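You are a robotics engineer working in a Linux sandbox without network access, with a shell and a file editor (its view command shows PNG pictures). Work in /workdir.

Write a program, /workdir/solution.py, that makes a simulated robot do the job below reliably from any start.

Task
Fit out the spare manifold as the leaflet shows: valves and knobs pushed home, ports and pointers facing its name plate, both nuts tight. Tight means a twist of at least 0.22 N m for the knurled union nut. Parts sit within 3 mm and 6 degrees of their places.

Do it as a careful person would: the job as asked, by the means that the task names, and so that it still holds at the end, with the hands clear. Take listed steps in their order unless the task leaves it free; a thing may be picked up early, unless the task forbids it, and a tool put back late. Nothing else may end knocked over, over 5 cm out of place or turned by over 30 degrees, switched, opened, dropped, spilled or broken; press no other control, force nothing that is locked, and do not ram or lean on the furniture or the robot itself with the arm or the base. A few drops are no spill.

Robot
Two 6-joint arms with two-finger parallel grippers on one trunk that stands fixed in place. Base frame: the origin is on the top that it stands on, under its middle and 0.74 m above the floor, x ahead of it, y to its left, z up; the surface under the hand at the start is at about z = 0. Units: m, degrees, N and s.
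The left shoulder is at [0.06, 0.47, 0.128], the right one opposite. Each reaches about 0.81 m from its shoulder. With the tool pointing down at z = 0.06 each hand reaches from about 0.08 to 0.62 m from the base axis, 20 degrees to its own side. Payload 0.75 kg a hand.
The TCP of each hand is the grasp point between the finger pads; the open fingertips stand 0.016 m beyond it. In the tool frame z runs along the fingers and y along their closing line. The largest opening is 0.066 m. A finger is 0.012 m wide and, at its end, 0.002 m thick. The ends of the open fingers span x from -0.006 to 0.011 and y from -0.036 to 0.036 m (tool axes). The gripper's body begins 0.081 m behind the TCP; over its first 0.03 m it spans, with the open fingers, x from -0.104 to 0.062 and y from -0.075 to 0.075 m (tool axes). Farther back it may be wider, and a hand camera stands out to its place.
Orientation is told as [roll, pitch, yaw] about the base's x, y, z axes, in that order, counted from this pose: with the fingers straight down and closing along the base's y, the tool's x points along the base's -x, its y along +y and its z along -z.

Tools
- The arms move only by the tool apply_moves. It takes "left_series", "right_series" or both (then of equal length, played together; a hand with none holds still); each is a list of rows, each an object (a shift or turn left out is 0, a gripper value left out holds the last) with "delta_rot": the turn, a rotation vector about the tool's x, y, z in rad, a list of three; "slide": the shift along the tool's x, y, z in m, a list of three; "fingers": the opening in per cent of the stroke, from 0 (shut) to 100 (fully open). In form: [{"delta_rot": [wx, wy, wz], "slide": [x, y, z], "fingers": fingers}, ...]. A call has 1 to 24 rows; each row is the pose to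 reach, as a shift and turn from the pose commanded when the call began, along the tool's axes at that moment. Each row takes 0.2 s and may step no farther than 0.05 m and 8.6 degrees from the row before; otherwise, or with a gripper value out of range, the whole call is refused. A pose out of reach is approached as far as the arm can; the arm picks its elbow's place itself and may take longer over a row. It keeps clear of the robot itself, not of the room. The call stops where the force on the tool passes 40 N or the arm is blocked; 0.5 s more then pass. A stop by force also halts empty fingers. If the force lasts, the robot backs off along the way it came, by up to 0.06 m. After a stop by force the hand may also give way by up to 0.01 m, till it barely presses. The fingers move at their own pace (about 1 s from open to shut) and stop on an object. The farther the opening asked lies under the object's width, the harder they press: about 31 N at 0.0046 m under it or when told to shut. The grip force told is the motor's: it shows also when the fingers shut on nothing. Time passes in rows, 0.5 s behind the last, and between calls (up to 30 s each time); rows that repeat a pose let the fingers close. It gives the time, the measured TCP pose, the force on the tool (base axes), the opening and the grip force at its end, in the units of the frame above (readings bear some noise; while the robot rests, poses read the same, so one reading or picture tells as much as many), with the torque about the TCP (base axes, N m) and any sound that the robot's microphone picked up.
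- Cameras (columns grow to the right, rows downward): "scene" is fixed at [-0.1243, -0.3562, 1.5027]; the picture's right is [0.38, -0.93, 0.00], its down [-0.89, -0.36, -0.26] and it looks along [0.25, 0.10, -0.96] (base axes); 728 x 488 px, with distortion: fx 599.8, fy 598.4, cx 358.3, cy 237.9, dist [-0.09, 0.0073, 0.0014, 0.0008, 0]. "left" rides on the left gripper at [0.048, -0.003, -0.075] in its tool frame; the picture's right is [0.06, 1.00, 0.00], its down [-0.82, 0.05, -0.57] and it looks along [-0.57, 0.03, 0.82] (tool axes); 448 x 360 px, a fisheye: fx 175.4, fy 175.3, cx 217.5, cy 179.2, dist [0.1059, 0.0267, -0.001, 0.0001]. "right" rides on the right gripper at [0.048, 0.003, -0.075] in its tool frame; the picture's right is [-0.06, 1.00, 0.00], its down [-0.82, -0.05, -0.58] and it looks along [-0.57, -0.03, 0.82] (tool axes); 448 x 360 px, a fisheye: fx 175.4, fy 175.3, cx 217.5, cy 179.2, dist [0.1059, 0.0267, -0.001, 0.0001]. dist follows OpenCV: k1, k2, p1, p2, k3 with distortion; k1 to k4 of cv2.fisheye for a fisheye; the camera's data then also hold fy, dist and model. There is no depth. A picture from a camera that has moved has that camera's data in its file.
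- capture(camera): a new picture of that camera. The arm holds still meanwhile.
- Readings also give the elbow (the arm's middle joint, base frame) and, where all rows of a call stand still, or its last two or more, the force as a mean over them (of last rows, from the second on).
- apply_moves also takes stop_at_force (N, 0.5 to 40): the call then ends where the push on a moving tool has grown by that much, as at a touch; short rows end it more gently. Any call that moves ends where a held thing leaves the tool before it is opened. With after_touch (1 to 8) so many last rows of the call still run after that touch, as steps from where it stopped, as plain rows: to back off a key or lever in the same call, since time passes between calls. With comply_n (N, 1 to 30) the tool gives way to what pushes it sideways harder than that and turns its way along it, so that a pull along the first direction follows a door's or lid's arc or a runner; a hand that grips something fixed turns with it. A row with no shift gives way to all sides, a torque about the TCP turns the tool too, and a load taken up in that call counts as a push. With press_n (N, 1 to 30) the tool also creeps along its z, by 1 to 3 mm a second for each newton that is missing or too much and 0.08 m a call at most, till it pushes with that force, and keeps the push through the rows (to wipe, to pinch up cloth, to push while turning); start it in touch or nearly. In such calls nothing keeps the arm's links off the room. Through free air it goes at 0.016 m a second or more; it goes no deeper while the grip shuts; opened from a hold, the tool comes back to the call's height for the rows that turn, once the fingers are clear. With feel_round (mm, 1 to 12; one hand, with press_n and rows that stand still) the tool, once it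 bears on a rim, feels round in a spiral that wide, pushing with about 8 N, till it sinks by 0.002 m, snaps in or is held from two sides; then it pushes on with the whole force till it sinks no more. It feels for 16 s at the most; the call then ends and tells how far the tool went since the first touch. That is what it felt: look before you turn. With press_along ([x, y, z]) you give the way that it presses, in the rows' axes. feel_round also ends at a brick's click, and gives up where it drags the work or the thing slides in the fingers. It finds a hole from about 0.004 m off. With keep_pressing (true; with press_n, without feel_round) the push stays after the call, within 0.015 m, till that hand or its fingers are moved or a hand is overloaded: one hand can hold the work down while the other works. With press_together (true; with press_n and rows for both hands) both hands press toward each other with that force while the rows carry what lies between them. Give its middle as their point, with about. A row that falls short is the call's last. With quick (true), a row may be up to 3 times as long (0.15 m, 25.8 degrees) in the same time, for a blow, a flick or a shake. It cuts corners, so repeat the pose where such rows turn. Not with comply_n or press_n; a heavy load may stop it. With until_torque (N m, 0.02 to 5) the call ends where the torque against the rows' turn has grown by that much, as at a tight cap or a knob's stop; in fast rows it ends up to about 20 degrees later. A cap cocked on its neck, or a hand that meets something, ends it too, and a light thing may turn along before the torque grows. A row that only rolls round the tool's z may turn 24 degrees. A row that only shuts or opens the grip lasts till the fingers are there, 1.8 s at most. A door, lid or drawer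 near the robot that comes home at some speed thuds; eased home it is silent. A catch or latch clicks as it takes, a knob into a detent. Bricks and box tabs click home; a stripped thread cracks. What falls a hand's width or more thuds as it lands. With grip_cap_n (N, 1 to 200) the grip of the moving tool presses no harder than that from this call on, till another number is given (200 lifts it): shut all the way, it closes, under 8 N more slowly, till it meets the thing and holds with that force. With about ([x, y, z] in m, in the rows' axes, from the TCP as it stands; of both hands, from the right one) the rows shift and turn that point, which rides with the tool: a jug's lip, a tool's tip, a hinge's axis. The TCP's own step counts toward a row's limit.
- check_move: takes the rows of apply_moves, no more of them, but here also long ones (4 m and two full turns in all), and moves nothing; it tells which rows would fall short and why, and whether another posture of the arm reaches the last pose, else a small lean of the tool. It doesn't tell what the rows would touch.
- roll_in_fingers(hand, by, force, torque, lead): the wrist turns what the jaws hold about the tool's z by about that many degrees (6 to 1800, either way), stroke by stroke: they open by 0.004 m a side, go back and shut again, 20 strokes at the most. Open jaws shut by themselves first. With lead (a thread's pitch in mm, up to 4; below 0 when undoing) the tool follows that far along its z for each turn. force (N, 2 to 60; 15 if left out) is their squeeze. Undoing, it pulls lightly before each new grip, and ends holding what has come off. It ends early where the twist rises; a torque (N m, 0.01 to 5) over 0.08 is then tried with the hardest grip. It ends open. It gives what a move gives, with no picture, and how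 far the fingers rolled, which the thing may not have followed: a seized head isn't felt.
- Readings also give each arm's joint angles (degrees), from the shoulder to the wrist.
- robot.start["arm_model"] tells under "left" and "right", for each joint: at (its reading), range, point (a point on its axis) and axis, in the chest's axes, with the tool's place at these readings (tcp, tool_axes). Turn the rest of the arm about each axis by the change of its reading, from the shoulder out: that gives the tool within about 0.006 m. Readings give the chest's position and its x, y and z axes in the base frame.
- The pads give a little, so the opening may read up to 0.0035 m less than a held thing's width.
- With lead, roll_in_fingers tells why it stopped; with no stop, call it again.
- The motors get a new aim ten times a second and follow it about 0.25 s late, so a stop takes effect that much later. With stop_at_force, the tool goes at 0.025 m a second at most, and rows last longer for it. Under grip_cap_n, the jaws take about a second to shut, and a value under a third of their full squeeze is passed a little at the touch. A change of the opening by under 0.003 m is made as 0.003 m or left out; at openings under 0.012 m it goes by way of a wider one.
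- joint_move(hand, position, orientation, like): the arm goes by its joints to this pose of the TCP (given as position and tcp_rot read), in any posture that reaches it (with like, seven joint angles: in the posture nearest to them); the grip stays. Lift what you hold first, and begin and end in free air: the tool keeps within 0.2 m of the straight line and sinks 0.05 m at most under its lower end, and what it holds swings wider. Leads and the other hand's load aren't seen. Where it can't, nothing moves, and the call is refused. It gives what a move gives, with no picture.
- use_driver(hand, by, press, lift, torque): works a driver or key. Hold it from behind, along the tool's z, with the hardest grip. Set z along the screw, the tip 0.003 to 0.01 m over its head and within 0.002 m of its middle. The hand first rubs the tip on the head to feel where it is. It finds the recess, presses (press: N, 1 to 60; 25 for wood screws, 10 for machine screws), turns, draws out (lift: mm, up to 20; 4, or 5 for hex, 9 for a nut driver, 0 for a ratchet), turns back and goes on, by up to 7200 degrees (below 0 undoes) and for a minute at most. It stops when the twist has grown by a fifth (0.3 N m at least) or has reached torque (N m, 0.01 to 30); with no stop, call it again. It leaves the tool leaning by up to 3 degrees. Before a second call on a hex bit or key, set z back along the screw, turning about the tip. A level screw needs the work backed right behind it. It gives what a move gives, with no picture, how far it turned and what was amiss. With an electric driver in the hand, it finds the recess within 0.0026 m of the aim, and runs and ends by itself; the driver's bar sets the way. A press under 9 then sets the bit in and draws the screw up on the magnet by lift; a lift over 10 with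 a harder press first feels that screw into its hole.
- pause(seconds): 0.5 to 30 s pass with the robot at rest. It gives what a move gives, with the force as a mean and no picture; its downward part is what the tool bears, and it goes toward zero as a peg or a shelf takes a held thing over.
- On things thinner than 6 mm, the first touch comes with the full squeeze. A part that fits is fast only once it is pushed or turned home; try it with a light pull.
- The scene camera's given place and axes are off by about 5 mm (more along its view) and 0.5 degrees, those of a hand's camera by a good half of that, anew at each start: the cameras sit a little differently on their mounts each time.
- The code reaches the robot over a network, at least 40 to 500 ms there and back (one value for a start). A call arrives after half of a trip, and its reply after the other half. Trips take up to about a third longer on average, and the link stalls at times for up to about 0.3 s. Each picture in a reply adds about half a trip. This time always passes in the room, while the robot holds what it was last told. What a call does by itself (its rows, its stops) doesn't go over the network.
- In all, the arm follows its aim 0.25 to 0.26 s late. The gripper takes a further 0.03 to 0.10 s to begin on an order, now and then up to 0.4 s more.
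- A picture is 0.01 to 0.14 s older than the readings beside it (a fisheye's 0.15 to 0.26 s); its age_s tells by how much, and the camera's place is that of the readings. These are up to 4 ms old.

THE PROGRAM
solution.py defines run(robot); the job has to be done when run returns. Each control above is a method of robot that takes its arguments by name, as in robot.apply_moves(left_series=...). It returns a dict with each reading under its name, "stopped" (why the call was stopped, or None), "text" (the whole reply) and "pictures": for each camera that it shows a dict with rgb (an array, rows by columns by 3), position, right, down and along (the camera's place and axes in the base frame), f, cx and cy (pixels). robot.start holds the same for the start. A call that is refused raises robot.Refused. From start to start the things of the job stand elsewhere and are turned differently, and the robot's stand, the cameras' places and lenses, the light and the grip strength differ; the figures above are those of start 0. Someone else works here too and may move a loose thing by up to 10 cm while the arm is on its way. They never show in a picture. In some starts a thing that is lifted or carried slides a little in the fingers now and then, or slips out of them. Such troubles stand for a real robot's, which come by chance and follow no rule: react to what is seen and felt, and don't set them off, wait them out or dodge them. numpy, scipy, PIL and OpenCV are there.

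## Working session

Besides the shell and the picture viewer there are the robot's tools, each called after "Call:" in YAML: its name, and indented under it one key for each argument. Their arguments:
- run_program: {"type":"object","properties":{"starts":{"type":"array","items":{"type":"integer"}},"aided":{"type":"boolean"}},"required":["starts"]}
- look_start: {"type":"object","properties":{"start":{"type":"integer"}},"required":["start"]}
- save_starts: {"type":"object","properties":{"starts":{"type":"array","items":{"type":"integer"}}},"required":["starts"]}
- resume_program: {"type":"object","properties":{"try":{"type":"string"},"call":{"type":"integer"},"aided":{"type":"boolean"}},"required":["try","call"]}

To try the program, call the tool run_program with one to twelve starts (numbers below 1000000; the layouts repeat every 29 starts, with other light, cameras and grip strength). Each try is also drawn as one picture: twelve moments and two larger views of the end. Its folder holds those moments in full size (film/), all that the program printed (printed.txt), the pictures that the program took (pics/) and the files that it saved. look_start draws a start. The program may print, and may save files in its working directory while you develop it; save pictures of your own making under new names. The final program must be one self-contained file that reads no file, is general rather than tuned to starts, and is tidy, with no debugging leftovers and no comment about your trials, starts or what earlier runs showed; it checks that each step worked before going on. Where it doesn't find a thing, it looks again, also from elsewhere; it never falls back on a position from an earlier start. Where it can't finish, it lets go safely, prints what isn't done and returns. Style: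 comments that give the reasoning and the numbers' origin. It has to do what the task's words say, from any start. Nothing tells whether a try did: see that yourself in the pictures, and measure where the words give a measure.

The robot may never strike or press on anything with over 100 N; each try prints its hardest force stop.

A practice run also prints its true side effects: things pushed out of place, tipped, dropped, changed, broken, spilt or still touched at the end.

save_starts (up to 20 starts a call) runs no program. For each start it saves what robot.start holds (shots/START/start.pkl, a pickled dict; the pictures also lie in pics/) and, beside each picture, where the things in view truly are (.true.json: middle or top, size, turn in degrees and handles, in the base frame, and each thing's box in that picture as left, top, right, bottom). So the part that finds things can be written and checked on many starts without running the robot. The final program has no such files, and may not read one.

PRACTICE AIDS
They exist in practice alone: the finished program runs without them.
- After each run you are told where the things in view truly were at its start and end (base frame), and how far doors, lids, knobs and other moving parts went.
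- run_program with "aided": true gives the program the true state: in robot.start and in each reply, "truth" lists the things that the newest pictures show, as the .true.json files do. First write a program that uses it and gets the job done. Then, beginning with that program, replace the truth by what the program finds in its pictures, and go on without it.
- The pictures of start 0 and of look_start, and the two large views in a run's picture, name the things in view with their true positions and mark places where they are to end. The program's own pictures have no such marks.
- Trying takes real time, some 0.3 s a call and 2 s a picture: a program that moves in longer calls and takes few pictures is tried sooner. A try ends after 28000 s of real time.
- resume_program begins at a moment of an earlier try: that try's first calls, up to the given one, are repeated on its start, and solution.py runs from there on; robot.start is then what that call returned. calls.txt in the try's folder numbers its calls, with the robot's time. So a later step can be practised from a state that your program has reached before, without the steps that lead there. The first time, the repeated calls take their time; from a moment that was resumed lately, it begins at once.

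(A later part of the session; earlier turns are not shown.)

```bash
cd /workdir; md5sum solution.py old/final_v1.py; cat /tmp/harvest.log | tail -5; ls cache/held | wc -l; ps aux | grep harvest | head
```

```text
d14129699670c8ae5d0a4ed515692463  solution.py
d14129699670c8ae5d0a4ed515692463  old/final_v1.py
039_start343 48
039_start342 52
039_start340 50
039_start341 48
039_start339 46
5
agent    15029  0.0  0.0   3528  2404 ?        S    04:47   0:00 xargs -P2 -n1 python harvest2.py
agent    15176  0.0  0.0   4320  2672 ?        S    04:52   0:00 grep harvest
```

```bash
cd /workdir; wc -l src/*; cat src/j_hand.py
```

```text
   139 src/a_geom.py
   240 src/b_shape.py
    63 src/c_parts.py
   242 src/d_view.py
   332 src/e_arm.py
   137 src/f_room.py
   289 src/g_find.py
   153 src/h_survey.py
   150 src/i_plan.py
   219 src/j_hand.py
   348 src/k_job.py
    27 src/l_run.py
  2339 total
# ---------------------------------------------------------------------------------------------
# Handling a part: taking it, seeing how it sits in the fingers, and setting it down.
# ---------------------------------------------------------------------------------------------

HOVER = 14 * MM                                # a carried part stops this far above its first touch
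# Where a part catches on a rim, it is tried again so far off (mm): along the line of sight, on which its place is least sure, and across.
OFFSETS = [(0, 0), (0, 0), (1.5, 0), (-1.5, 0), (0, 1.5), (0, -1.5), (3, 0), (-3, 0)]


def lose(room, part):
    """The part isn't where it was thought to be: look for it round there."""
    room.forget(part)
    room.searches = 0
    search_near(room, part.middle)
    raise Trouble(f'a {part.kind} was not where it had been seen')


def review(room, view, part):
    """Someone may have moved a part: see that those round this one are still there."""
    for other in room.parts:
        if other is not part and norm(other.middle - part.middle) < 0.15 and has_gone([view], other, room.things(other)):
            lose(room, other)


def inspect(room, part, unlike=()):
    """Look at a loose part closely, and take over how it really lies. It gets a second look
    from another side if it shows poorly, has given trouble, or is a nut that doesn't seem to stand upright."""
    view = room.look_at(part.middle, 0.17, unlike=unlike, slant=25 * DEG)
    if view is None:
        return []
    views, others = [view, *unlike], room.things(part)
    seen = recognise(views, [], others, part)
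    if (sureness(seen) < 1 or part.troubles or part.kind == 'nut' and seen.pose[2, 2] < 0.9) and not unlike:
        return inspect(room, part, views)
    if sureness(seen) < 0.7:
        lose(room, part)
    part.pose = bedded(seen, view.eye, others) if on_bench(seen) else seen.pose
    review(room, view, part)
    return views


def opening_for(arm, tool, width, things):
    """The widest opening round a part of that width that leaves the fingers as much room as a narrow one."""
    openings = width + np.linspace(WIDE, NARROW, 5)
    q = arm.solve(tool @ shift(z=-np.array([0.004, 0.015, 0.03])))
    spare = np.array([arm.room_at(q, opening, things).min() for opening in openings])
    return openings[np.argmax(spare >= min(spare[-1], 5 * MM) - 0.2 * MM)]


def close_in(arm, tool, back):
    """From so far back along its z, bring the tool to that pose; where something is in the way, back out."""
    arm.settle(tool @ shift(z=-back), 2.5 * MM, 2)
    arm.settle(tool, 1.5 * MM, 3, pace=8 * MM)
    if arm.miss(tool) > 3.5 * MM:
        arm.adrift = True
        arm.line(tool @ shift(z=-BACK))
        raise Trouble('the fingers met something')


def let_go(arm, opening):
    arm.grip(opening)
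    arm.line(arm.tool @ shift(z=-BACK), pace=12 * MM, rest=1)


def holds_well(arm, kind, grasp):
    """The pads give by up to 3.5 mm, so a part that reads narrower has tipped between them.
    As much again is allowed for a valve's rubber and a knob's bevel."""
    return -(3.5 if is_round(kind) else 7) * MM < arm.width - grasp['width'] < 4 * MM


def take(room, arm, part, grasp, views):
    """Grip the part and lift it. The last look, along the fingers, leaves little of the arm's errors between hand and part."""
    others = room.things(part)
    opening = opening_for(arm, part.pose @ grasp['pose'], grasp['width'], others)
    room.travel(arm, arm.solve(part.pose @ grasp['pose'] @ shift(z=-BACK)), opening, rest=1)
    view = room.look(arm)
    # A sight from above tells height and tilt poorly, so those are mostly kept.
    seen = refit([view], refit([view, *views], part, others, (2, 2, 0.7), (2, 2, 5)), others, (1.5, 1.5, 0.4), (1, 1, 2))
    if sureness(seen) < 0.6:
        lose(room, part)
    part.pose, tool = seen.pose, seen.pose @ grasp['pose']
    if arm.room_at(arm.solve(tool), opening, others) < 0.5 * MM:      # keep the fingertips off what it lies on
        tool = tool @ shift(z=-1.5 * MM)
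    part.failed.append(tool[:3, :3])           # till it has worked
    close_in(arm, tool, 0.032)
    arm.grip(0)
    if not holds_well(arm, part.kind, grasp):
        let_go(arm, max(opening, arm.width + NARROW))
        raise Trouble(f'the fingers did not close on the {part.kind} as planned')
    in_hand = inv(arm.tool) @ part.pose
    stopped = arm.line(shift(z=LIFT) @ arm.tool, pace=10 * MM, rest=1)
    if stopped and 'left the tool' not in stopped:
        let_go(arm, opening)
        raise Trouble(f'the {part.kind} is held fast')
    room.parts.remove(part)
    arm.load, arm.grasp, arm.sight, part.pose, part.failed = part, grasp, None, in_hand, []
    measure_load(room, arm)


def check_load(room, arm):
    if not holds_well(arm, arm.load.kind, arm.grasp):
        arm.grip(0)                            # empty fingers may still be on their way
    if arm.width < 2 * MM:
        room.fallen, arm.load, room.searches = arm.load.at(arm.tool @ arm.load.pose), None, 0
        raise Trouble(f'a {room.fallen.kind} slipped out of the fingers')


def present_grasp(arm):
    return grasp_table(inv(arm.load.pose)[None], arm.grasp['width'], arm.grasp['band'])


def has_slid(old, new, part, elsewhere):
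    """Whether the part's edges in the old view have left their pixels in the new one, as they would with the part elsewhere.
    The camera rides with the hand, so this holds whatever the light and the background do."""
    edges = Edges(old, part)
    before, strength = edges.search(1.5, count=1)
    edges.view = new
    after, still = edges.search(2.5)
    telling = strength[:, 0] * (abs(edges.jacobian @ step_between(part.pose, elsewhere.pose)) > 1.2)
    return telling @ (still * (abs(after - before) < 0.5)).max(1) < 0.3 * telling.sum()     # 0.6 stay on a part at rest


def measure_load(room, arm):
    """See how the part sits in the fingers; tells whether that is known."""
    check_load(room, arm)
    view, load, things = room.look(arm), arm.load, room.things()
    # The pads centre the band and set the axis square to the closing line; it may slide and pivot between them.
    band = load.pose @ arm.grasp['band']
    middle, axis = band[:3, 3] * (1, 0, 1), unit(band[:3, 2] * (1, 0, 1))
    pads = arm.tool @ pose(np.c_[np.cross(EY, axis), EY, axis], middle)
    guess = load.at(arm.tool @ pose(swing(band[:3, 2], axis) @ band[:3, :3], middle) @ inv(arm.grasp['band']))
    between_pads = inv(guess.pose) @ pads
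    if load.kind == 'valve':                   # the grip flattens its rubber by up to 5 mm; the pads give by 0.9 mm
        share = min((arm.width + 0.9 * MM) / arm.grasp['width'], 1)
        guess.shape = Squashed(load.shape, between_pads[:3, 3], between_pads[:3, 1], share)
    # Only a knob's pointer shows its roll; a valve's port is mostly behind a finger.
    roll = 2 if load.kind == 'knob' else 0.2

    def fitted(start, prior, mm, degrees):
        stiffness = known_to((mm, 0.3, mm), (1.5, degrees, roll * degrees), inv(between_pads))
        return rated([view], fit([view], start, stiffness, (10, 6, 3, 2), things, prior.pose), things)

    def swung(degrees):
        prior = guess.at(pads @ pitch(degrees * DEG) @ inv(between_pads))
        starts = sweep([view], prior, pads, spread_of((5, 0.3, 5), (1, 15, 8 * roll)), things)
        return [fitted(start, prior, 6, 15) for start in starts[:3]]

    near, slid = fitted(guess, guess, 2, 3), swung(0)
    if max(map(sureness, [near, *slid])) < (0.25 if load.kind == 'nipple' else 0.8):       # bare steel never shows well
        slid += [part for degrees in (-75, -50, -25, 25, 50, 75) for part in swung(degrees)]
    # A fit counts by the edge points that bear it out, less 2 % for each mm of slide that it stands for.
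    seen = max([near, *slid], key=lambda part: part.quality * part.count
               / (1 + 0.05 * (part is not near) + 0.02 * norm(part.skin - guess.skin).mean() / MM))
    # The first sight, against the bare bench, is the best; it is kept till the part has slid.
    if arm.sight:
        arm.sight.pose = view.pose
    if sureness(seen) > 0.8 and (arm.sight is None or has_slid(arm.sight, view, guess, seen)):
        load.pose, arm.sight = inv(arm.tool) @ seen.pose, view
    # A part in its place scores 0.2 even against a background of its own shade.
    return arm.sight is view or sureness(near) > 0.15


def hover(room, arm, goals):
    """Bring the held part over the best of the goals and see it there; gives that goal.
    If it sits so deep in the fingers that they would touch first, it may be let go 3 mm higher."""
    things, chosen = room.things(), None
    for _ in range(4):
        exact, higher = (goals.rate(arm, present_grasp(arm), things, up)[:, 0] for up in (0, 3 * MM))
        costs = np.minimum(exact, higher + 4)
        if np.isinf(costs.min(initial=np.inf)):
            break
        if chosen is not None and np.isfinite(costs[chosen]):
            return goals.poses[chosen]
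        chosen = costs.argmin()
        room.travel(arm, arm.solve(shift(z=goals.entry + HOVER) @ goals.poses[chosen] @ inv(arm.load.pose)), rest=1)
        measure_load(room, arm)
    raise Trouble(f'the {arm.load.kind} sits in the fingers so that it cannot be set down there')


def sink(arm, tool, entry):
    """Lower the tool towards that pose in short steps; gives how far above it the tool ends. It presses
    with about 0.7 N for each mm that it is held up, and some 8 N take a part over a chamfer."""
    aim = tool
    for height in np.append(np.arange(entry - 5 * MM, 2 * MM, -7 * MM), -0.5 * MM):
        if arm.line(shift(z=height) @ aim, pace=4 * MM) or arm.tool[2, 3] - tool[2, 3] > height + 8 * MM:
            break
        if height > 20 * MM:                   # while nothing guides a nut yet, the arm's sideways drift is taken out
            aim = shift(*0.6 * np.clip((tool - arm.tool)[:2, 3], -2 * MM, 2 * MM)) @ aim
    # A nut may catch on the port's rim, and a valve or knob at a ledge in its bore, 3 to 6 mm short. It is felt past that.
    for spiral in (3, 4):
        if 3 * MM < arm.tool[2, 3] - tool[2, 3] < min(entry - 3 * MM, 12 * MM):
            arm.send([arm.aim] * 3, press_n=6, feel_round=spiral, press_along=(-arm.tool[2, :3]).tolist())
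    return arm.tool[2, 3] - tool[2, 3]


def put(room, arm, goals):
    """Set the held part down at the best of the goals and let go; on the bench any touch will do."""
    part = arm.load
    for along, across in OFFSETS:
        goal = hover(room, arm, goals)
        if goals.entry:
            # Seen from any nearer, a red plug would merge with the red ring behind it.
            gap = HOVER if is_round(part.kind) else 5 * MM
            arm.settle(shift(z=goals.entry + gap) @ goal @ inv(part.pose), 1.2 * MM, 3, rest=1)
            if not (measure_load(room, arm) and holds_well(arm, part.kind, arm.grasp)):
                raise Trouble(f'the {part.kind} has tipped between the fingers')
        sight = yaw(heading((goal - arm.tool @ arm.mount)[:3, 3]))
        tool = shift(*apply(sight, (along * MM, across * MM, 0))) @ goal @ inv(part.pose)
        arm.settle(shift(z=goals.entry + 4 * MM) @ tool, 1.5 * MM, 2)
        if (short := sink(arm, tool, goals.entry)) < goals.play:
            break
        arm.line(shift(z=goals.entry + HOVER) @ tool, pace=8 * MM)
    else:
        raise Trouble(f'the {part.kind} did not go down into its place')
    check_load(room, arm)
    opening = opening_for(arm, tool, arm.grasp['width'], room.things())
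    arm.load, part.pose = None, shift(z=short) @ goal
    room.parts.append(part)
    let_go(arm, opening)
```

```bash
cd /workdir; cat src/k_job.py src/l_run.py
```

```text
# ---------------------------------------------------------------------------------------------
# The job: the leaflet's steps, each checked before the next.
# ---------------------------------------------------------------------------------------------

# Heights of a part's origin over the bench in mm: at its first touch; where it has gone in far enough (a valve
# or knob may bind before it is down); where it is let go; where it then rests; and when it is fast.
HEIGHTS = {'ring': (96, 99.5, 94.5, 92, 92), 'nipple': (98, 97.3, 94, 94, 94), 'plug': (98, 97.3, 94, 94, 94),
           'nut': (134, 90.3, 87, 87, 80.7), 'valve': (88.3, 78.5, 73.5, 74.1, 65.8), 'knob': (164.6, 156, 151.5, 152.2, 143.9)}
TOPS = {'valve': VALVE_LENGTH * MM, 'knob': HEAD_HEIGHT * MM}
ASKEW, ASIDE = 3.5 * DEG, 2 * MM               # the 6 degrees and 3 mm allowed, less what the pictures may be off by
SIDES = (0, 180, 15, -15, 165, -165)           # degrees; hands that close across a valve's port or a knob's pointer
PITCH, STROKE = 2 * MM, 300 * DEG              # the nuts' thread; how far the wrist turns in one grip
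ELBOW_ROOM = Thing('room', Shape().bulk((-85, -230, 0), (85, 230, 50)), np.eye(4))     # no part is cleared away to here
TIGHT = 0.36                                   # N m: the 0.22 asked, and up to 0.14 that the wrist's friction adds to the reading


class Seat:
    """A place on the manifold, and how far the work there has got."""

    def __init__(self, kind, y, name, under=None):
        self.kind, self.y, self.name, self.under = kind, y * MM, name, under
        self.entry, self.enough, self.release, self.loose, self.home = np.array(HEIGHTS[kind]) * MM
        self.part, self.pushed, self.done, self.tries = None, False, False, 0
        self.beside = np.zeros(2)              # how far off the seat's axis the part was last seen
        self.unsettled = False                 # whether a mishap here may have dislodged the part under it
        self.looked_again = False              # whether a part that seemed to sit wrongly has had its second look

    def pose_at(self, z, turned=0.0):
        """Ports and pointers face the name plate, at -x."""
        return shift(0, self.y, z) @ yaw(np.pi + turned)

    def turned(self):
        return 0.0 if is_round(self.kind) else wrap(heading(self.part.pose[:3, 0]) - np.pi)

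    def lies_under(self, part):
        return not on_bench(part) and norm(part.middle[:2] - (0, self.y)) < 0.03

    def leans(self):
        """A valve has some play on its spigot, which shows at its knob."""
        return self.kind == 'knob' and norm(self.beside) > ASIDE

    def goals(self, things):
        """The part may be set on at any turn from which it can be turned home past its neighbours."""
        poses, costs, free = self.pose_at(self.release, TURNS), np.zeros(len(TURNS)), slice(None)
        if not is_round(self.kind):
            beside = [thing for thing in things if thing.kind == self.kind and abs(thing.pose[1, 3] - self.y) > 0.02]
            touch = TURNS[gaps(placed(poses, SHAPES[self.kind].skin[:, :3]), beside).min(1) < 3 * MM]
            free = (TURNS > touch[touch < 0].max(initial=-9)) & (TURNS < touch[touch > 0].min(initial=9))
            costs = 0.1 * abs(TURNS) + 0.5 * (TURNS != 0)
        return Goals(poses[free], costs[free], self.entry - self.release, self.enough - self.release)


def make_seats():
    """In the leaflet's order; left and right as seen from the name plate's side."""
    rings = [Seat('ring', PORT_Y, 'left centring ring'), Seat('ring', -PORT_Y, 'right centring ring')]
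    ends = [Seat('nipple', PORT_Y, 'hose nipple', rings[0]), Seat('plug', -PORT_Y, 'blanking plug', rings[1])]
    nuts = [Seat('nut', PORT_Y, 'left union nut', ends[0]), Seat('nut', -PORT_Y, 'right union nut', ends[1])]
    valves = [Seat('valve', y, f'valve {n + 1}') for n, y in enumerate(SPIGOT_YS)]
    knobs = [Seat('knob', y, f'knob {n + 1}', valves[n]) for n, y in enumerate(SPIGOT_YS)]
    return rings + ends + nuts + valves + knobs


def examine(room, seat, height):
    """See from two sides that the seat's part stands on its axis, at that height or its last one; gives its true height."""
    part, others = seat.part, room.things(seat.part)
    guesses = [part.at(seat.pose_at(z, seat.turned())) for z in (height, part.pose[2, 3])]
    # A nipple or plug stands 4 mm lower if the ring under it is missing.
    lowest = seat.home - (2 if seat.loose == seat.home else 3) * MM
    highest = seat.loose + 2.5 * MM if is_round(seat.kind) else seat.enough + 1.5 * MM
    # Little shows of a part that a nut hems in, and it can't be far off the axis.
    hemmed_in = any(other.kind == 'nut' and seat.lies_under(other) for other in others)
    farthest, steepest = (7 * MM, 14 * DEG) if hemmed_in else ((5 if seat.pushed else 2.5) * MM, 7 * DEG)
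    at_hand = norm(room.working.tool[:3, 3] - part.middle) < 0.15
    views = [room.look(room.working)] if at_hand else close_views(room, part.middle, 0.15, 1)
    for _ in range(2):
        view = room.look_at(part.middle, 0.15, unlike=views, slant=50 * DEG)
        views += [view] if view else []
        seen = max((refit(views, guess, others, (2, 2, 4), (3, 3, 10), (10, 6, 3, 2)) for guess in guesses), key=sureness)
        if sureness(seen) < 0.9:
            seen = max([seen, *shaken(views, seen, others)], key=lambda fitted: fitted.quality * (1 + 0.15 * (fitted is seen)))
        seat.beside, tilt = seen.pose[:2, 3] - (0, seat.y), angle_between(seen.pose[:3, 2], EZ)
        if norm(seat.beside) < farthest and tilt < steepest and lowest < seen.pose[2, 3] < highest and sureness(seen) > 0.6:
            part.pose = seat.pose_at(seen.pose[2, 3], heading(seen.pose[:3, 0]) - np.pi)
            seat.unsettled = seat.looked_again = False
            return seen.pose[2, 3]
    if seat.pushed:                            # it has snapped on and can't have gone: the sight was poor
        part.pose, seat.beside = guesses[0].pose, np.zeros(2)
        return height
    seat.part, seat.done = None, False
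    seat.unsettled = bool(seat.under) and (sureness(seen) < 0.6 or seen.pose[2, 3] < lowest)
    if sureness(seen) < 0.6:
        lose(room, part)
    part.pose, part.troubles = seen.pose, part.troubles + 1
    raise Trouble(f'the {seat.name} does not sit right')


def set_on(room, seat, part):
    """The part should now stand loosely on the seat; for a ring, nipple or plug that is all."""
    if seat.kind == 'nut':                     # what it is to clamp must still be there
        examine(room, seat.under, seat.under.home)
    seat.part = part
    examine(room, seat, seat.loose)
    seat.done = seat.loose == seat.home


def move(room, part, planner):
    """Look at a loose part, take it and set it down as the planner says; gives the goals that it went to."""
    views = inspect(room, part)
    part.troubles += 1                         # till it has worked
    things = room.things(part)
    plan = planner(holds_of(room, part, things), things)
    if np.isinf(plan.cost):
        raise Trouble(f'no hand can take the {part.kind} and set it down')
    take(room, plan.arm, part, plan.grasp, views)
    put(room, plan.arm, plan.goals)
    part.troubles -= 1
    return plan.goals


def bring(room, seat, loose):
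    """Take the handiest of the loose parts to the seat, or a stage nearer to it."""
    def cost(part):
        things = room.things(part)
        holds = holds_of(room, part, things)
        # Parts are taken from the seat's own side first, which leaves the others to the seats still to come.
        return min(direct_plan(room, holds, goals, things).cost, taking_cost(holds) + 8) - 3 * np.sign(seat.y) * part.middle[1] + part.troubles

    goals = seat.goals(room.things())
    part = min(loose, key=cost) if len(loose) > 1 else loose[0]
    if move(room, part, lambda holds, things: plan_for(room, seat.kind, holds, goals, things)) is goals:
        set_on(room, seat, part)


def from_above(room, seat, height, opening, turns, sides=SIDES, aside=0.0):
    """Bring a hand over the seat, on one of these sides of the part, so that it can follow the part through these turns.
    Gives the arm and the tool's pose with its fingertips at that height and its z on the seat's axis, or aside of it."""
    grasps = grasp_table(yaw(np.array(sides) * DEG) @ pitch(np.pi) @ shift(-aside, 0, -TIP_Z * MM), opening - NARROW)
    poses, things = seat.pose_at(height, np.array(turns)), room.things(seat.part)
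    costs = np.array([hold_costs(arm, poses, grasps, things).max(0) + 0.2 * (arm is not room.working) for arm in room.arms])
    if np.isinf(costs.min()):
        raise Trouble(f'no hand reaches the {seat.name} from above')
    which, side = np.unravel_index((costs + 0.02 * np.arange(len(sides))).argmin(), costs.shape)
    arm, tool = room.arms[which], poses[0] @ grasps['pose'][side]
    room.travel(arm, arm.solve(tool @ shift(z=-BACK)), opening, rest=1)
    room.look(arm)
    return arm, tool


def turn_home(room, seat, sides=SIDES):
    """Turn a valve or knob by its top till it faces the name plate."""
    height, opening = seat.part.pose[2, 3], BANDS[seat.kind][0][1] * MM + WIDE
    arm, tool = from_above(room, seat, height + TOPS[seat.kind] - 14 * MM, opening, np.linspace(seat.turned(), 0, 19), sides)
    close_in(arm, tool, 0.022)
    arm.grip(0)
    arm.line(arm.tool @ yaw(seat.turned()), rest=1, until_torque=0.3)
    let_go(arm, opening)
    seat.part.pose = seat.pose_at(height)
    examine(room, seat, height)


def set_upright(room, seat):
    """Fingers that close along the lean bring a knob back onto its axis; they must keep 45 degrees off its pointer."""
    side = max((0, 45, -45), key=lambda side: abs(np.sin(heading(seat.beside) - side * DEG)))
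    turn_home(room, seat, (side, side + 180))


def push_home(room, seat):
    """Push with the fingertips, since a grip slides at about the force that is needed. On a valve they stand on either side of its bore."""
    top = seat.part.pose[2, 3] + TOPS[seat.kind]
    arm, tool = from_above(room, seat, top, 0.02 if seat.kind == 'valve' else 0.0, [0.0], aside=PAD_X * MM)
    arm.settle(tool @ shift(z=-5 * MM), 1.2 * MM, 3)
    arm.line(tool)
    for force in (12, 18, 23, 27):
        stopped = arm.send([arm.aim] * 9, press_n=force)
        snapped = 'snap' in str(room.link.readings.get('heard'))
        if stopped or snapped:
            break
    # The command has crept up to 45 mm below the tool, by an amount that isn't told.
    arm.send([arm.aim @ shift(z=-back) for back in np.arange(1, 7) * 0.016])
    seat.pushed = snapped
    seat.pushed = examine(room, seat, seat.home) < seat.home + (4 if snapped else 2) * MM
    if not seat.pushed:
        raise Trouble(f'the {seat.name} did not go home')


def run_down(arm, tool, turn):
    """One stroke of the wrist with the nut in the grip; tells whether it met a rising twist."""
    for angle in np.linspace(0, STROKE, 5)[1:]:
        goal = tool @ yaw(angle) @ shift(z=PITCH * angle / (2 * np.pi))
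        if arm.line(goal, turn=turn, until_torque=0.2) or arm.reading('ft_torque')[2] > 0.3:
            return True
    return False


def tighten(arm, tool):
    """A seated nut's twist rises by 0.04 N m a degree, so it is turned in small steps; gives the largest twist."""
    twists = []
    for angle in np.arange(3, 28, 3) * DEG:
        stopped = arm.line(tool @ yaw(angle), rest=1)
        twists.append(arm.reading('ft_torque')[2])
        if stopped or twists[-1] > TIGHT + 0.08:
            break
    return max(twists)


def screw_down(room, seat):
    """Turn the nut with the wrist, stroke by stroke, till it is tight."""
    opening = BANDS['nut'][0][1] * MM + 12 * MM
    arm, tool = from_above(room, seat, seat.loose + 5 * MM, opening, [0.0], TURNS / DEG)
    tool = tool @ yaw(-STROKE / 2 - arm.solve(tool)[5])
    if arm.room_at(arm.solve(tool @ yaw(np.linspace(0, STROKE, 21))), opening, room.things(seat.part)).min() < MM:
        raise Trouble(f'the hand has no room to turn the {seat.name}')
    room.travel(arm, arm.solve(tool @ shift(z=-BACK)), rest=1)
    room.look(arm)
    close_in(arm, tool, 0.028)
    seated, twist = False, 0.0
    for stroke in range(9):
        arm.grip(0)
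        if seated:
            seated, twist = False, tighten(arm, tool)
        else:
            # It seats after about three turns. The stop comes 0.25 s late, so from then on the wrist goes slowly.
            seated = run_down(arm, tool, (7.5 if stroke < 2 else 4) * DEG)
        if twist > TIGHT:
            break
        arm.grip(opening)
        arm.swing_to(arm.solve(tool))
        arm.settle(tool, 1.2 * MM, 3)
    let_go(arm, opening)
    height = examine(room, seat, seat.home)
    seat.done = twist > TIGHT and height < seat.home + 3 * MM
    if not seat.done:
        raise Trouble(f'the {seat.name} is not tight: {twist:.2f} N m')


def fasten(room, seat):
    """The next step for a part that stands at its seat."""
    if seat.loose == seat.home:
        set_on(room, seat, seat.part)
    elif seat.kind == 'nut':
        screw_down(room, seat)
    elif abs(seat.turned()) > ASKEW:
        turn_home(room, seat)
    elif not seat.pushed:
        push_home(room, seat)
    elif seat.leans():
        set_upright(room, seat)
    else:
        seat.done = True


def check_again(room, seats):
    """The work on its neighbours may have turned or tilted a valve or knob; its seat is then open again."""
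    for seat in seats:
        if seat.pushed:
            examine(room, seat, seat.home)
            seat.done = abs(seat.turned()) <= ASKEW and not seat.leans()


def put_aside(room, arm, seat):
    """After a trouble, put down what the hand still holds, so that it can be taken anew."""
    measure_load(room, arm)
    holds, things = [(arm, present_grasp(arm))], room.things()
    plan = staging_plan(room, arm.load.kind, holds, seat.goals(things), things)
    if np.isinf(plan.cost):
        raise Trouble(f'there is no place to put the {arm.load.kind} down')
    put(room, arm, plan.goals)


def find_fallen(room, seat):
    """A part that has slipped out lies near where that happened, unless it fell onto its seat."""
    part, room.fallen = room.fallen, None
    if part.kind == seat.kind and norm(part.pose[:2, 3] - (0, seat.y)) < 0.015:
        room.parts.append(part)
        set_on(room, seat, part)
    else:
        search_near(room, part.middle)


def in_the_way(room, loose, fitted):
    """A loose valve or knob that the hands could hardly take once the fitted ones stand on the manifold, or None.
    It must then have eight good grasps, since a millimetre of doubt may rule out the best few."""
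    for part in loose:
        near = norm(np.maximum(abs(part.middle[:2]) - (0, PORT_Y), 0)) < 0.13
        if near and not is_round(part.kind) and not part.looked_after:
            part.looked_after = True
            now, later = (taking_cost(holds_of(room, part, room.things(part) + more), 7) for more in ([], fitted))
            if later >= max(5, now + 1.5):
                return part
    return None


def clear_away(room, part):
    move(room, part, lambda holds, things: direct_plan(room, holds, free_places(room, part.kind, things + [ELBOW_ROOM]), things))


def uncover(room, seat, over):
    """Deal with the loose parts that stand over the seat. One of its own kind may sit right after all, so by turns
    it is looked at again and set on anew; otherwise the topmost is cleared away, and that is a nut if there is one."""
    own = [part for part in over if part.kind == seat.kind and not seat.part]
    seat.looked_again = not seat.looked_again
    if own and seat.looked_again:
        set_on(room, seat, own[0])
    elif own and len(over) == 1 and not seat.unsettled:
        bring(room, seat, own)
    else:
        room.searches = 0                      # it may hide a part that is missing
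        clear_away(room, max(over, key=lambda part: (part.kind == 'nut', part.middle[2])))


def advance(room, seat, seats):
    """Do what the seat needs next, from what is known now."""
    loose = [part for part in room.parts if not any(part is s.part for s in seats)]
    fitted = [Thing(s.kind, SHAPES[s.kind], s.pose_at(s.home)) for s in seats]
    mine = [part for part in loose if part.kind == seat.kind]
    if holding := [arm for arm in room.arms if arm.load]:
        put_aside(room, holding[0], seat)
    elif room.fallen:
        find_fallen(room, seat)
    elif missing(room) and room.searches < (3 if mine or seat.part else 5):
        search_again(room)
    elif over := [part for part in loose if seat.lies_under(part)]:
        uncover(room, seat, over)
    elif seat.part:
        fasten(room, seat)
    elif seat.unsettled:
        seat.unsettled = seat.under.done = False
    elif part := in_the_way(room, loose, fitted):
        clear_away(room, part)
    elif mine:
        bring(room, seat, mine)


def attempt(room, name, step, *arguments):
    """Do a step and tell whether it worked; what went wrong is printed."""
    try:
        step(room, *arguments)
    except (Trouble, room.link.robot.Refused) as trouble:
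        print(f'{name}: {trouble}')
        return False
    return True


def work(room, seats):
    """Always work at the first seat that is still open; each gets a limited number of tries."""
    while seat := next((s for s in seats if not s.done and s.tries < 16 and (s.under is None or s.under.done)), None):
        seat.tries += 1
        attempt(room, seat.name, advance, seat, seats)
def wind_up(room):
    """Put down whatever is still held, and take the hands clear."""
    for arm in room.arms:
        if arm.load:
            put(room, arm, free_places(room, arm.load.kind, room.things()))
    if room.working:
        room.park(room.working)


def take_stock(room):
    views = survey(room)
    find_scenery(room, views)
    search(room, views)


def run(robot):
    room, seats = Room(robot), make_seats()
    if attempt(room, 'Survey', take_stock):
        work(room, seats)
        for _ in range(3):                     # turning a valve back drags its knob, so a mending is checked in its turn
            attempt(room, 'Last check', check_again, seats)
            if all(seat.done for seat in seats):
                break
            work(room, seats)
    any(attempt(room, 'Winding up', wind_up) for _ in range(3))
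    left = [seat.name for seat in seats if not seat.done]
    print(f'Not done: {", ".join(left)}' if left else 'The manifold is fitted out.')
```

```bash
cd /workdir; cat dev/harvest2.py; cat dev/lib.py; cat src/c_parts.py
```

```text
"""stores every in-hand look of a run: cache/held/RUN.pkl"""
from snap import *
import pickle,cv2,os,sys
def one(run):
    S,r=rp(run); out=[]; G=dict(carry=0,sunk=0); ML=S._ML
    T=S.take
    def take(*a): G['carry']+=1; G['sunk']=0; return T(*a)
    S.take=take; K=S.sink
    def sink(*a): G['sunk']+=1; return K(*a)
    S.sink=sink
    def ml(room,arm):
        before=arm.load.pose.copy(); L=room.look; got=[]
        room.look=lambda a:got.append(L(a)) or got[-1]
        try: res=ML(room,arm)
        finally: room.look=L
        v=got[0]; p=arm.load.at(arm.tool@arm.load.pose); c=[t for t in S._D.truth if S._NAMES.get(t['name'])==p.kind]
        t=dict(min(c,key=lambda t:S.norm(np.array(t['centre'])-(.28,S._D.y,0)-p.middle))) if c and S._D.y is not None else None
        if t: t['at']=np.array(t['centre'])-(.28,S._D.y,0)
        sh=lambda t:(t.kind,t.pose,None if t.kind in S.SHAPES or t.kind=='manifold' else (t.shape.cones,t.shape.marks,getattr(t.shape,'boxes',None)))
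        out.append(dict(G,n=S._D.n,kind=p.kind,rgb=cv2.imencode('.png',v.rgb)[1],clear=cv2.imencode('.png',v.clear)[1],lens=(v.focal,v.centre,v.dist),cam=v.pose.copy(),tool=arm.tool,width=arm.width,
                        grasp={k:np.array(arm.grasp[k]) for k in('pose','band','width')},before=before,after=arm.load.pose.copy(),things=[(t.kind,t.pose.copy()) for t in room.parts],truth=t))
        return res
    S._ML=ml
    try: go(S,r)
    except Exception as e: print(run,'error',repr(e))
    pickle.dump(out,open('/workdir/cache/held/%s.pkl'%run,'wb')); print(run,len(out),flush=True)
os.makedirs('/workdir/cache/held',exist_ok=True)
if not os.path.exists('/workdir/cache/held/%s.pkl'%sys.argv[1]): one(sys.argv[1])
import sys,pickle,glob,json,time,os
sys.path.insert(0,'/workdir/dev')
for _f in sorted(glob.glob('/workdir/src/*.py')): exec(compile(open(_f).read(),_f,'exec'))
np.set_printoptions(precision=2,suppress=True,linewidth=200)
SU=spread_of(1,1)
def load_log(path):
    out=[]
    with open(path+'/log.pkl','rb') as f:
        while True:
            try: out.append(pickle.load(f))
            except EOFError: return out
def overlay(view,items,s=3,box=None,gamma=0.7,flip=False):
    im=(255*(view.rgb[...,::-1]/255.)**gamma).astype(np.uint8); im=cv2.resize(im,None,fx=s,fy=s,interpolation=cv2.INTER_CUBIC)
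    for uv,col in items:
        for u in uv: cv2.circle(im,(int(round(((u[0]+.5)*s-.5)*16)),int(round(((u[1]+.5)*s-.5)*16))),12,col,-1,cv2.LINE_AA,4)
    if box is not None: im=im[int(max(0,box[1])*s):int(box[3]*s),int(max(0,box[0])*s):int(box[2]*s)]
    return im[::-1,::-1].copy() if flip else im
def tile(ims,cols,size,path='/tmp/a.png',names=None):
    out=[]
    for i,im in enumerate(ims):
        o=np.zeros((size[1],size[0],3),np.uint8)
        if im.size:
            f=min(size[0]/im.shape[1],size[1]/im.shape[0]); im=cv2.resize(im,None,fx=f,fy=f,interpolation=cv2.INTER_AREA if f<1 else cv2.INTER_CUBIC)[:size[1],:size[0]]; o[:im.shape[0],:im.shape[1]]=im
        if names: cv2.putText(o,str(names[i]),(3,14),0,.45,(0,0,255),1,cv2.LINE_AA)
        out.append(o)
    while len(out)%cols: out.append(np.zeros_like(out[0]))
    cv2.imwrite(path,np.vstack([np.hstack(out[i:i+cols]) for i in range(0,len(out),cols)]))
class End(BaseException): pass
class Replay:
    """Plays a log back, whatever the program asks: moves return the readings before the next capture."""
    class Refused(Exception): pass
    def __init__(s,path): s.L=load_log(path); s.start=s.L[0][2]; s.i=1
    def __getattr__(s,n):
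        def f(**k):
            if s.i>=len(s.L): raise End()
            m,kk,r=s.L[s.i][:3]
            if m!=n: raise End('diverged at %d: %s vs %s'%(s.i,n,m))
            s.i+=1; return r
        return f
class Kin:
    """A robot without physics or pictures, for trying the motion planning."""
    class Refused(Exception): pass
    def __init__(s,start):
        s.start=start; s.state=dict(start); s.t=0; s.calls=0; s.aim={}
    def _set(s,h,T):
        s.aim[h]=T; R=T[:3,:3]@about(1,np.pi); s.state=dict(s.state)
        s.state[h+'_position']=T[:3,3]; s.state[h+'_tcp_rot']=np.array([np.arctan2(R[2,1],R[2,2]),-np.arcsin(R[2,0]),np.arctan2(R[1,0],R[0,0])])/DEG
        s.state['stopped']=None; s.state['text']=''; s.state['t']=s.t; return s.state
    def joint_move(s,hand,position,orientation,like=None): s.t+=3; a,b,c=np.array(orientation)*DEG; return s._set(hand,pose(about(2,c)@about(1,b)@about(0,a)@about(1,np.pi),position))
    def pause(s,seconds): s.t+=seconds; return s.state
    def capture(s,camera): return {'pictures':{camera:s.start['pictures'][camera]}}
    def apply_moves(s,left_series=None,right_series=None,**o):
        h='left' if left_series else 'right'; rows=left_series or right_series; s.t+=.2*len(rows)+.7; s.calls+=1; last=np.eye(4)
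        for r in rows:
            T=nudged(np.eye(4),np.r_[r['slide'],r['delta_rot']]); d=step_between(last,T); last=T
            assert norm(d[:3])<=.05 and (norm(d[3:])<=8.6*DEG or norm(d[3:5])<1e-4 and abs(d[5])<24*DEG),d
            if 'fingers' in r: s.state[h+'_width']=r['fingers']*FULL_OPENING/100
        return s._set(h,s.aim[h]@last)
NAMES={'centring ring':'ring','hose nipple':'nipple','blanking plug':'plug','manifold y valve':'valve','cream stem knob':'knob','knurled union nut':'nut'}
def truth_of(L,first=False):
    """all things that the log's replies named: {(name,centre): entry}"""
    out={}
    for n,k,r in (l[:3] for l in L):
        T=r.get('truth') or []
        for t in (T if isinstance(T,list) else T.get('things',[])): out[(t['name'],tuple(t['centre']))]=t
    return list(out.values())
def man_y(L):
    for t in truth_of(L):
        if t['name']=='new cartridge': return t['centre'][1]-.42
        if t['name']=='red clamp bar': return t['centre'][1]-.57
def survey_of(path):
    r=Replay(path); room=Room(r); views=survey(room); return room,views,r.L
def layout_path(k): return glob.glob('/workdir/runs/01[567]_start%d'%k)[0]
def cached(k):
    """room (with scenery), views, truth (bench frame) of the aided survey of layout k"""
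    f='/workdir/cache/%d.pkl'%k
    if not os.path.exists(f):
        room,V,L=survey_of(layout_path(k)); find_scenery(room,V); sc=room.fixed[4:]; assert len(sc)==6; tr=truth_of(L); y=man_y(L)
        for t in tr: t['at']=np.array(t['centre'])-(.28,y,0)
        arms=[(a.base,a.errors,a.sightings,a.mount,0) for a in room.arms]
        vs=[({'rgb':v.rgb,'f':v.focal[0],'fy':v.focal[1],'cx':v.centre[0],'cy':v.centre[1],'dist':v.dist,'model':'fisheye' if v.fisheye else 'x','right':v.pose[:3,0],'down':v.pose[:3,1],'along':v.pose[:3,2],'position':v.pose[:3,3]},v.clear,[(a.shape.cones,a.shape.marks,a.pose) for a in v.arms]) for v in V]
        os.makedirs('/workdir/cache',exist_ok=True); pickle.dump((L[0][2],arms,vs,[(s.pose,s.share) for s in sc],tr),open(f,'wb'))
    start,arms,vs,sc,tr=pickle.load(open(f,'rb')); room=Room(Kin(start)); V=[]
    for a,s in zip(room.arms,arms): a.base,a.errors,a.sightings,a.mount,_=s; a.jump_to(PARKED)
    for p,c,A in vs:
        v=View(p); v.clear=c; V.append(v)
        for cones,marks,T in A: s=Shape(40); s.cones=cones; s.marks=marks; v.arms.append(Thing('arm',s,T))
    room.fixed=[MANIFOLD,Thing('mast', Shape(20).lathe([(50, 0), (50, 45), (36, 70), (36, 900)]), room.arms[0].base)]+[a.foot() for a in room.arms]
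    for (t,_),(T,sh) in zip(make_scenery(),sc): t=t.at(T); t.share=sh; room.fixed.append(t)
    return room,V,tr
def plan_view(room,extra=(),s=1000):
    im=np.full((int(.9*s),int(1.5*s),3),255,np.uint8)
    px=lambda P:np.c_[(.75-P[:,1])*s,(.5-P[:,0])*s].astype(int)
    for t in room.things()+list(extra):
        col={'valve':(0,0,0),'nut':(255,0,0),'knob':(0,160,200),'ring':(0,0,255),'plug':(0,0,160),'nipple':(0,160,0)}.get(t.kind,(150,150,150))
        for u in px(apply(t.pose,t.shape.marks[:,:3])): cv2.circle(im,tuple(map(int,u)),1,col,-1)
    for a in room.arms: cv2.circle(im,tuple(map(int,px(a.shoulder[None,:3,3])[0])),int(.6*s),(200,200,255),1)
    return im
# ---------------------------------------------------------------------------------------------
# The things of the job, in mm, as measured in close pictures. The bench frame has its origin
# under the middle of the manifold, y along it to the left, and the name plate towards -x.
# ---------------------------------------------------------------------------------------------

PORT_Y, PORT_TOP = 162.1, 90.0
SPIGOT_YS, COLLAR_TOP = (96, 32, -32, -96), 65.7
VALVE_LENGTH, STEM_LENGTH, HEAD_HEIGHT = 78, 21, 17.9
SIDE_PORT = shift(z=38 * MM) @ pitch(63.1 * DEG)      # a valve's, in its own axes; it slants up towards +x


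def make_manifold():
    s = Shape(1.5).box((-44.3, -195.3, 0), (44.3, 195.3, 5.2), DARK).rectangle((-41.3, -65.1), (-28.7, 65.1), 5.6)
    s.lathe([(19.8, -187.5), (23.9, -182.4), (23.9, 182.4), (19.8, 187.5)], (0, 0, 38), about(0, -np.pi / 2))
    for side in (1, -1):
        s.box((-28, side * 129.2 - 8.2, 5.2), (28, side * 129.2 + 8.2, 35.5), DARK)
        at = (0, side * PORT_Y, 0)
        s.lathe([(13.7, 50), (13.7, 74.6), (14, 74.6), (14, PORT_TOP)], at).circle(9.2, PORT_TOP, at)
        s.circle(2.7, 5.2, (34, side * 183.2, 0)).circle(2.7, 5.2, (-34, side * 183.2, 0))     # screws
    for y in SPIGOT_YS:
        s.lathe([(10.55, 50), (10.55, COLLAR_TOP), (6.27, COLLAR_TOP), (6.27, 85.5), (4.2, 88.3)], (0, y, 0))
    return s


def make_parts():
    ring = Shape(0.7).lathe([(7, -6), (7.6, -5.4), (7.6, 5.4), (7, 6)]).circle(5.7, 6).circle(5.7, -6, normals=((0, -1),) * 2)
    ring.lathe([(9, -2.5), (11.6, -2), (13, -0.6), (13, 0.6), (11.6, 2), (9, 2.5)], paint=RED)
    plug = Shape(0.7).lathe([(13.5, 0), (13.5, 5.9), (6.95, 5.9), (6.95, 39), (6, 40)], paint=RED)
    barbs = [(6.8, 15), (6.2, 22), (6.8, 22), (6.2, 29), (6.8, 29), (5.9, 40)]
    nipple = Shape(0.7).lathe([(13.5, 0), (13.5, 5.8), (6.8, 5.8), *barbs]).circle(3.7, 40)
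    nut = Shape(0.7).lathe([(20, 0), (20, 23), (18, 25)], paint=BLUE).circle(8.5, 25, paint=BLUE)
    nut.circle(14.5, 0, normals=((0, -1),) * 2, paint=BLUE)
    valve = Shape(1).lathe([(15, 0), (15, VALVE_LENGTH)], paint=DARK)
    valve.lathe([(14, 0), (14, 51.9)], SIDE_PORT[:3, 3] / MM, SIDE_PORT[:3, :3], DARK)
    knob = Shape(0.7).lathe([(3.8, -STEM_LENGTH), (4.8, -20), (4.8, 0), (14.55, 0), (14.55, 12.7), (10.1, HEAD_HEIGHT)], paint=CREAM)
    knob.box((10, -2.9, 1.5), (25.5, 2.9, 16.8), RED)                               # the pointer, towards +x
    return {'ring': ring, 'plug': plug, 'nipple': nipple, 'nut': nut, 'valve': valve, 'knob': knob}


def make_scenery():
    """What else stands on the bench, each with how far it is searched to either side from there (mm in x and y, degrees)."""
    fittings = Shape(2).box((-125, -62, 0), (125, 62, 6)).box((23, -54.5, 6), (114, 54.5, 28.5))
    for y in (30, -30):
        fittings.lathe([(12, 6), (12, 15)], (-6, y, 0))
    pins = Shape(2).box((-110, -80, 0), (110, 80, 6))
    for x, y in itertools.product((-72, 28), (36, -36)):
        pins.lathe([(6, 6), (6, 21.5)], (x, y, 0))
    trap = Shape(2).box((-50, -86, 0), (50, 86, 6), DARK).box((-12, -58, 103), (12, 58, 115)).bulk((-36, -78, 6), (36, 78, 45))
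    trap.bulk((-30, -50, 45), (30, 50, 100))
    for y in (44, -44):
        trap.lathe([(15, 115), (15, 133)], (0, y, 0), paint=DARK)
    # A leaflet's own z is its sheet's normal; the sheet leans back by 36 degrees over a stand.
    leaflet = Shape(3).rectangle((0, -210), (297, 210), 0).bulk((0, -210, -160), (327, 210, -0.5))
    leaning = pitch(-54 * DEG)
    return [(Thing('board', fittings, shift(0.055, 0.29)), (30, 40, 6)),
            (Thing('board', pins, shift(0.07, -0.32)), (90, 60, 15)),
            (Thing('cartridge', Shape(1.5).lathe([(20, 0), (20, 55)]), shift(0, 0.42)), (15, 30, 1)),
            (Thing('trap', trap, shift(0, 0.57)), (15, 30, 4)),
            (Thing('leaflet', leaflet, shift(0.235, -0.01) @ leaning), (0, 160, 2.5)),
            (Thing('leaflet', leaflet, shift(0.24, 0.57) @ leaning), (0, 60, 2.5))]


MANIFOLD, SHAPES = Thing('manifold', make_manifold(), np.eye(4)), make_parts()
```

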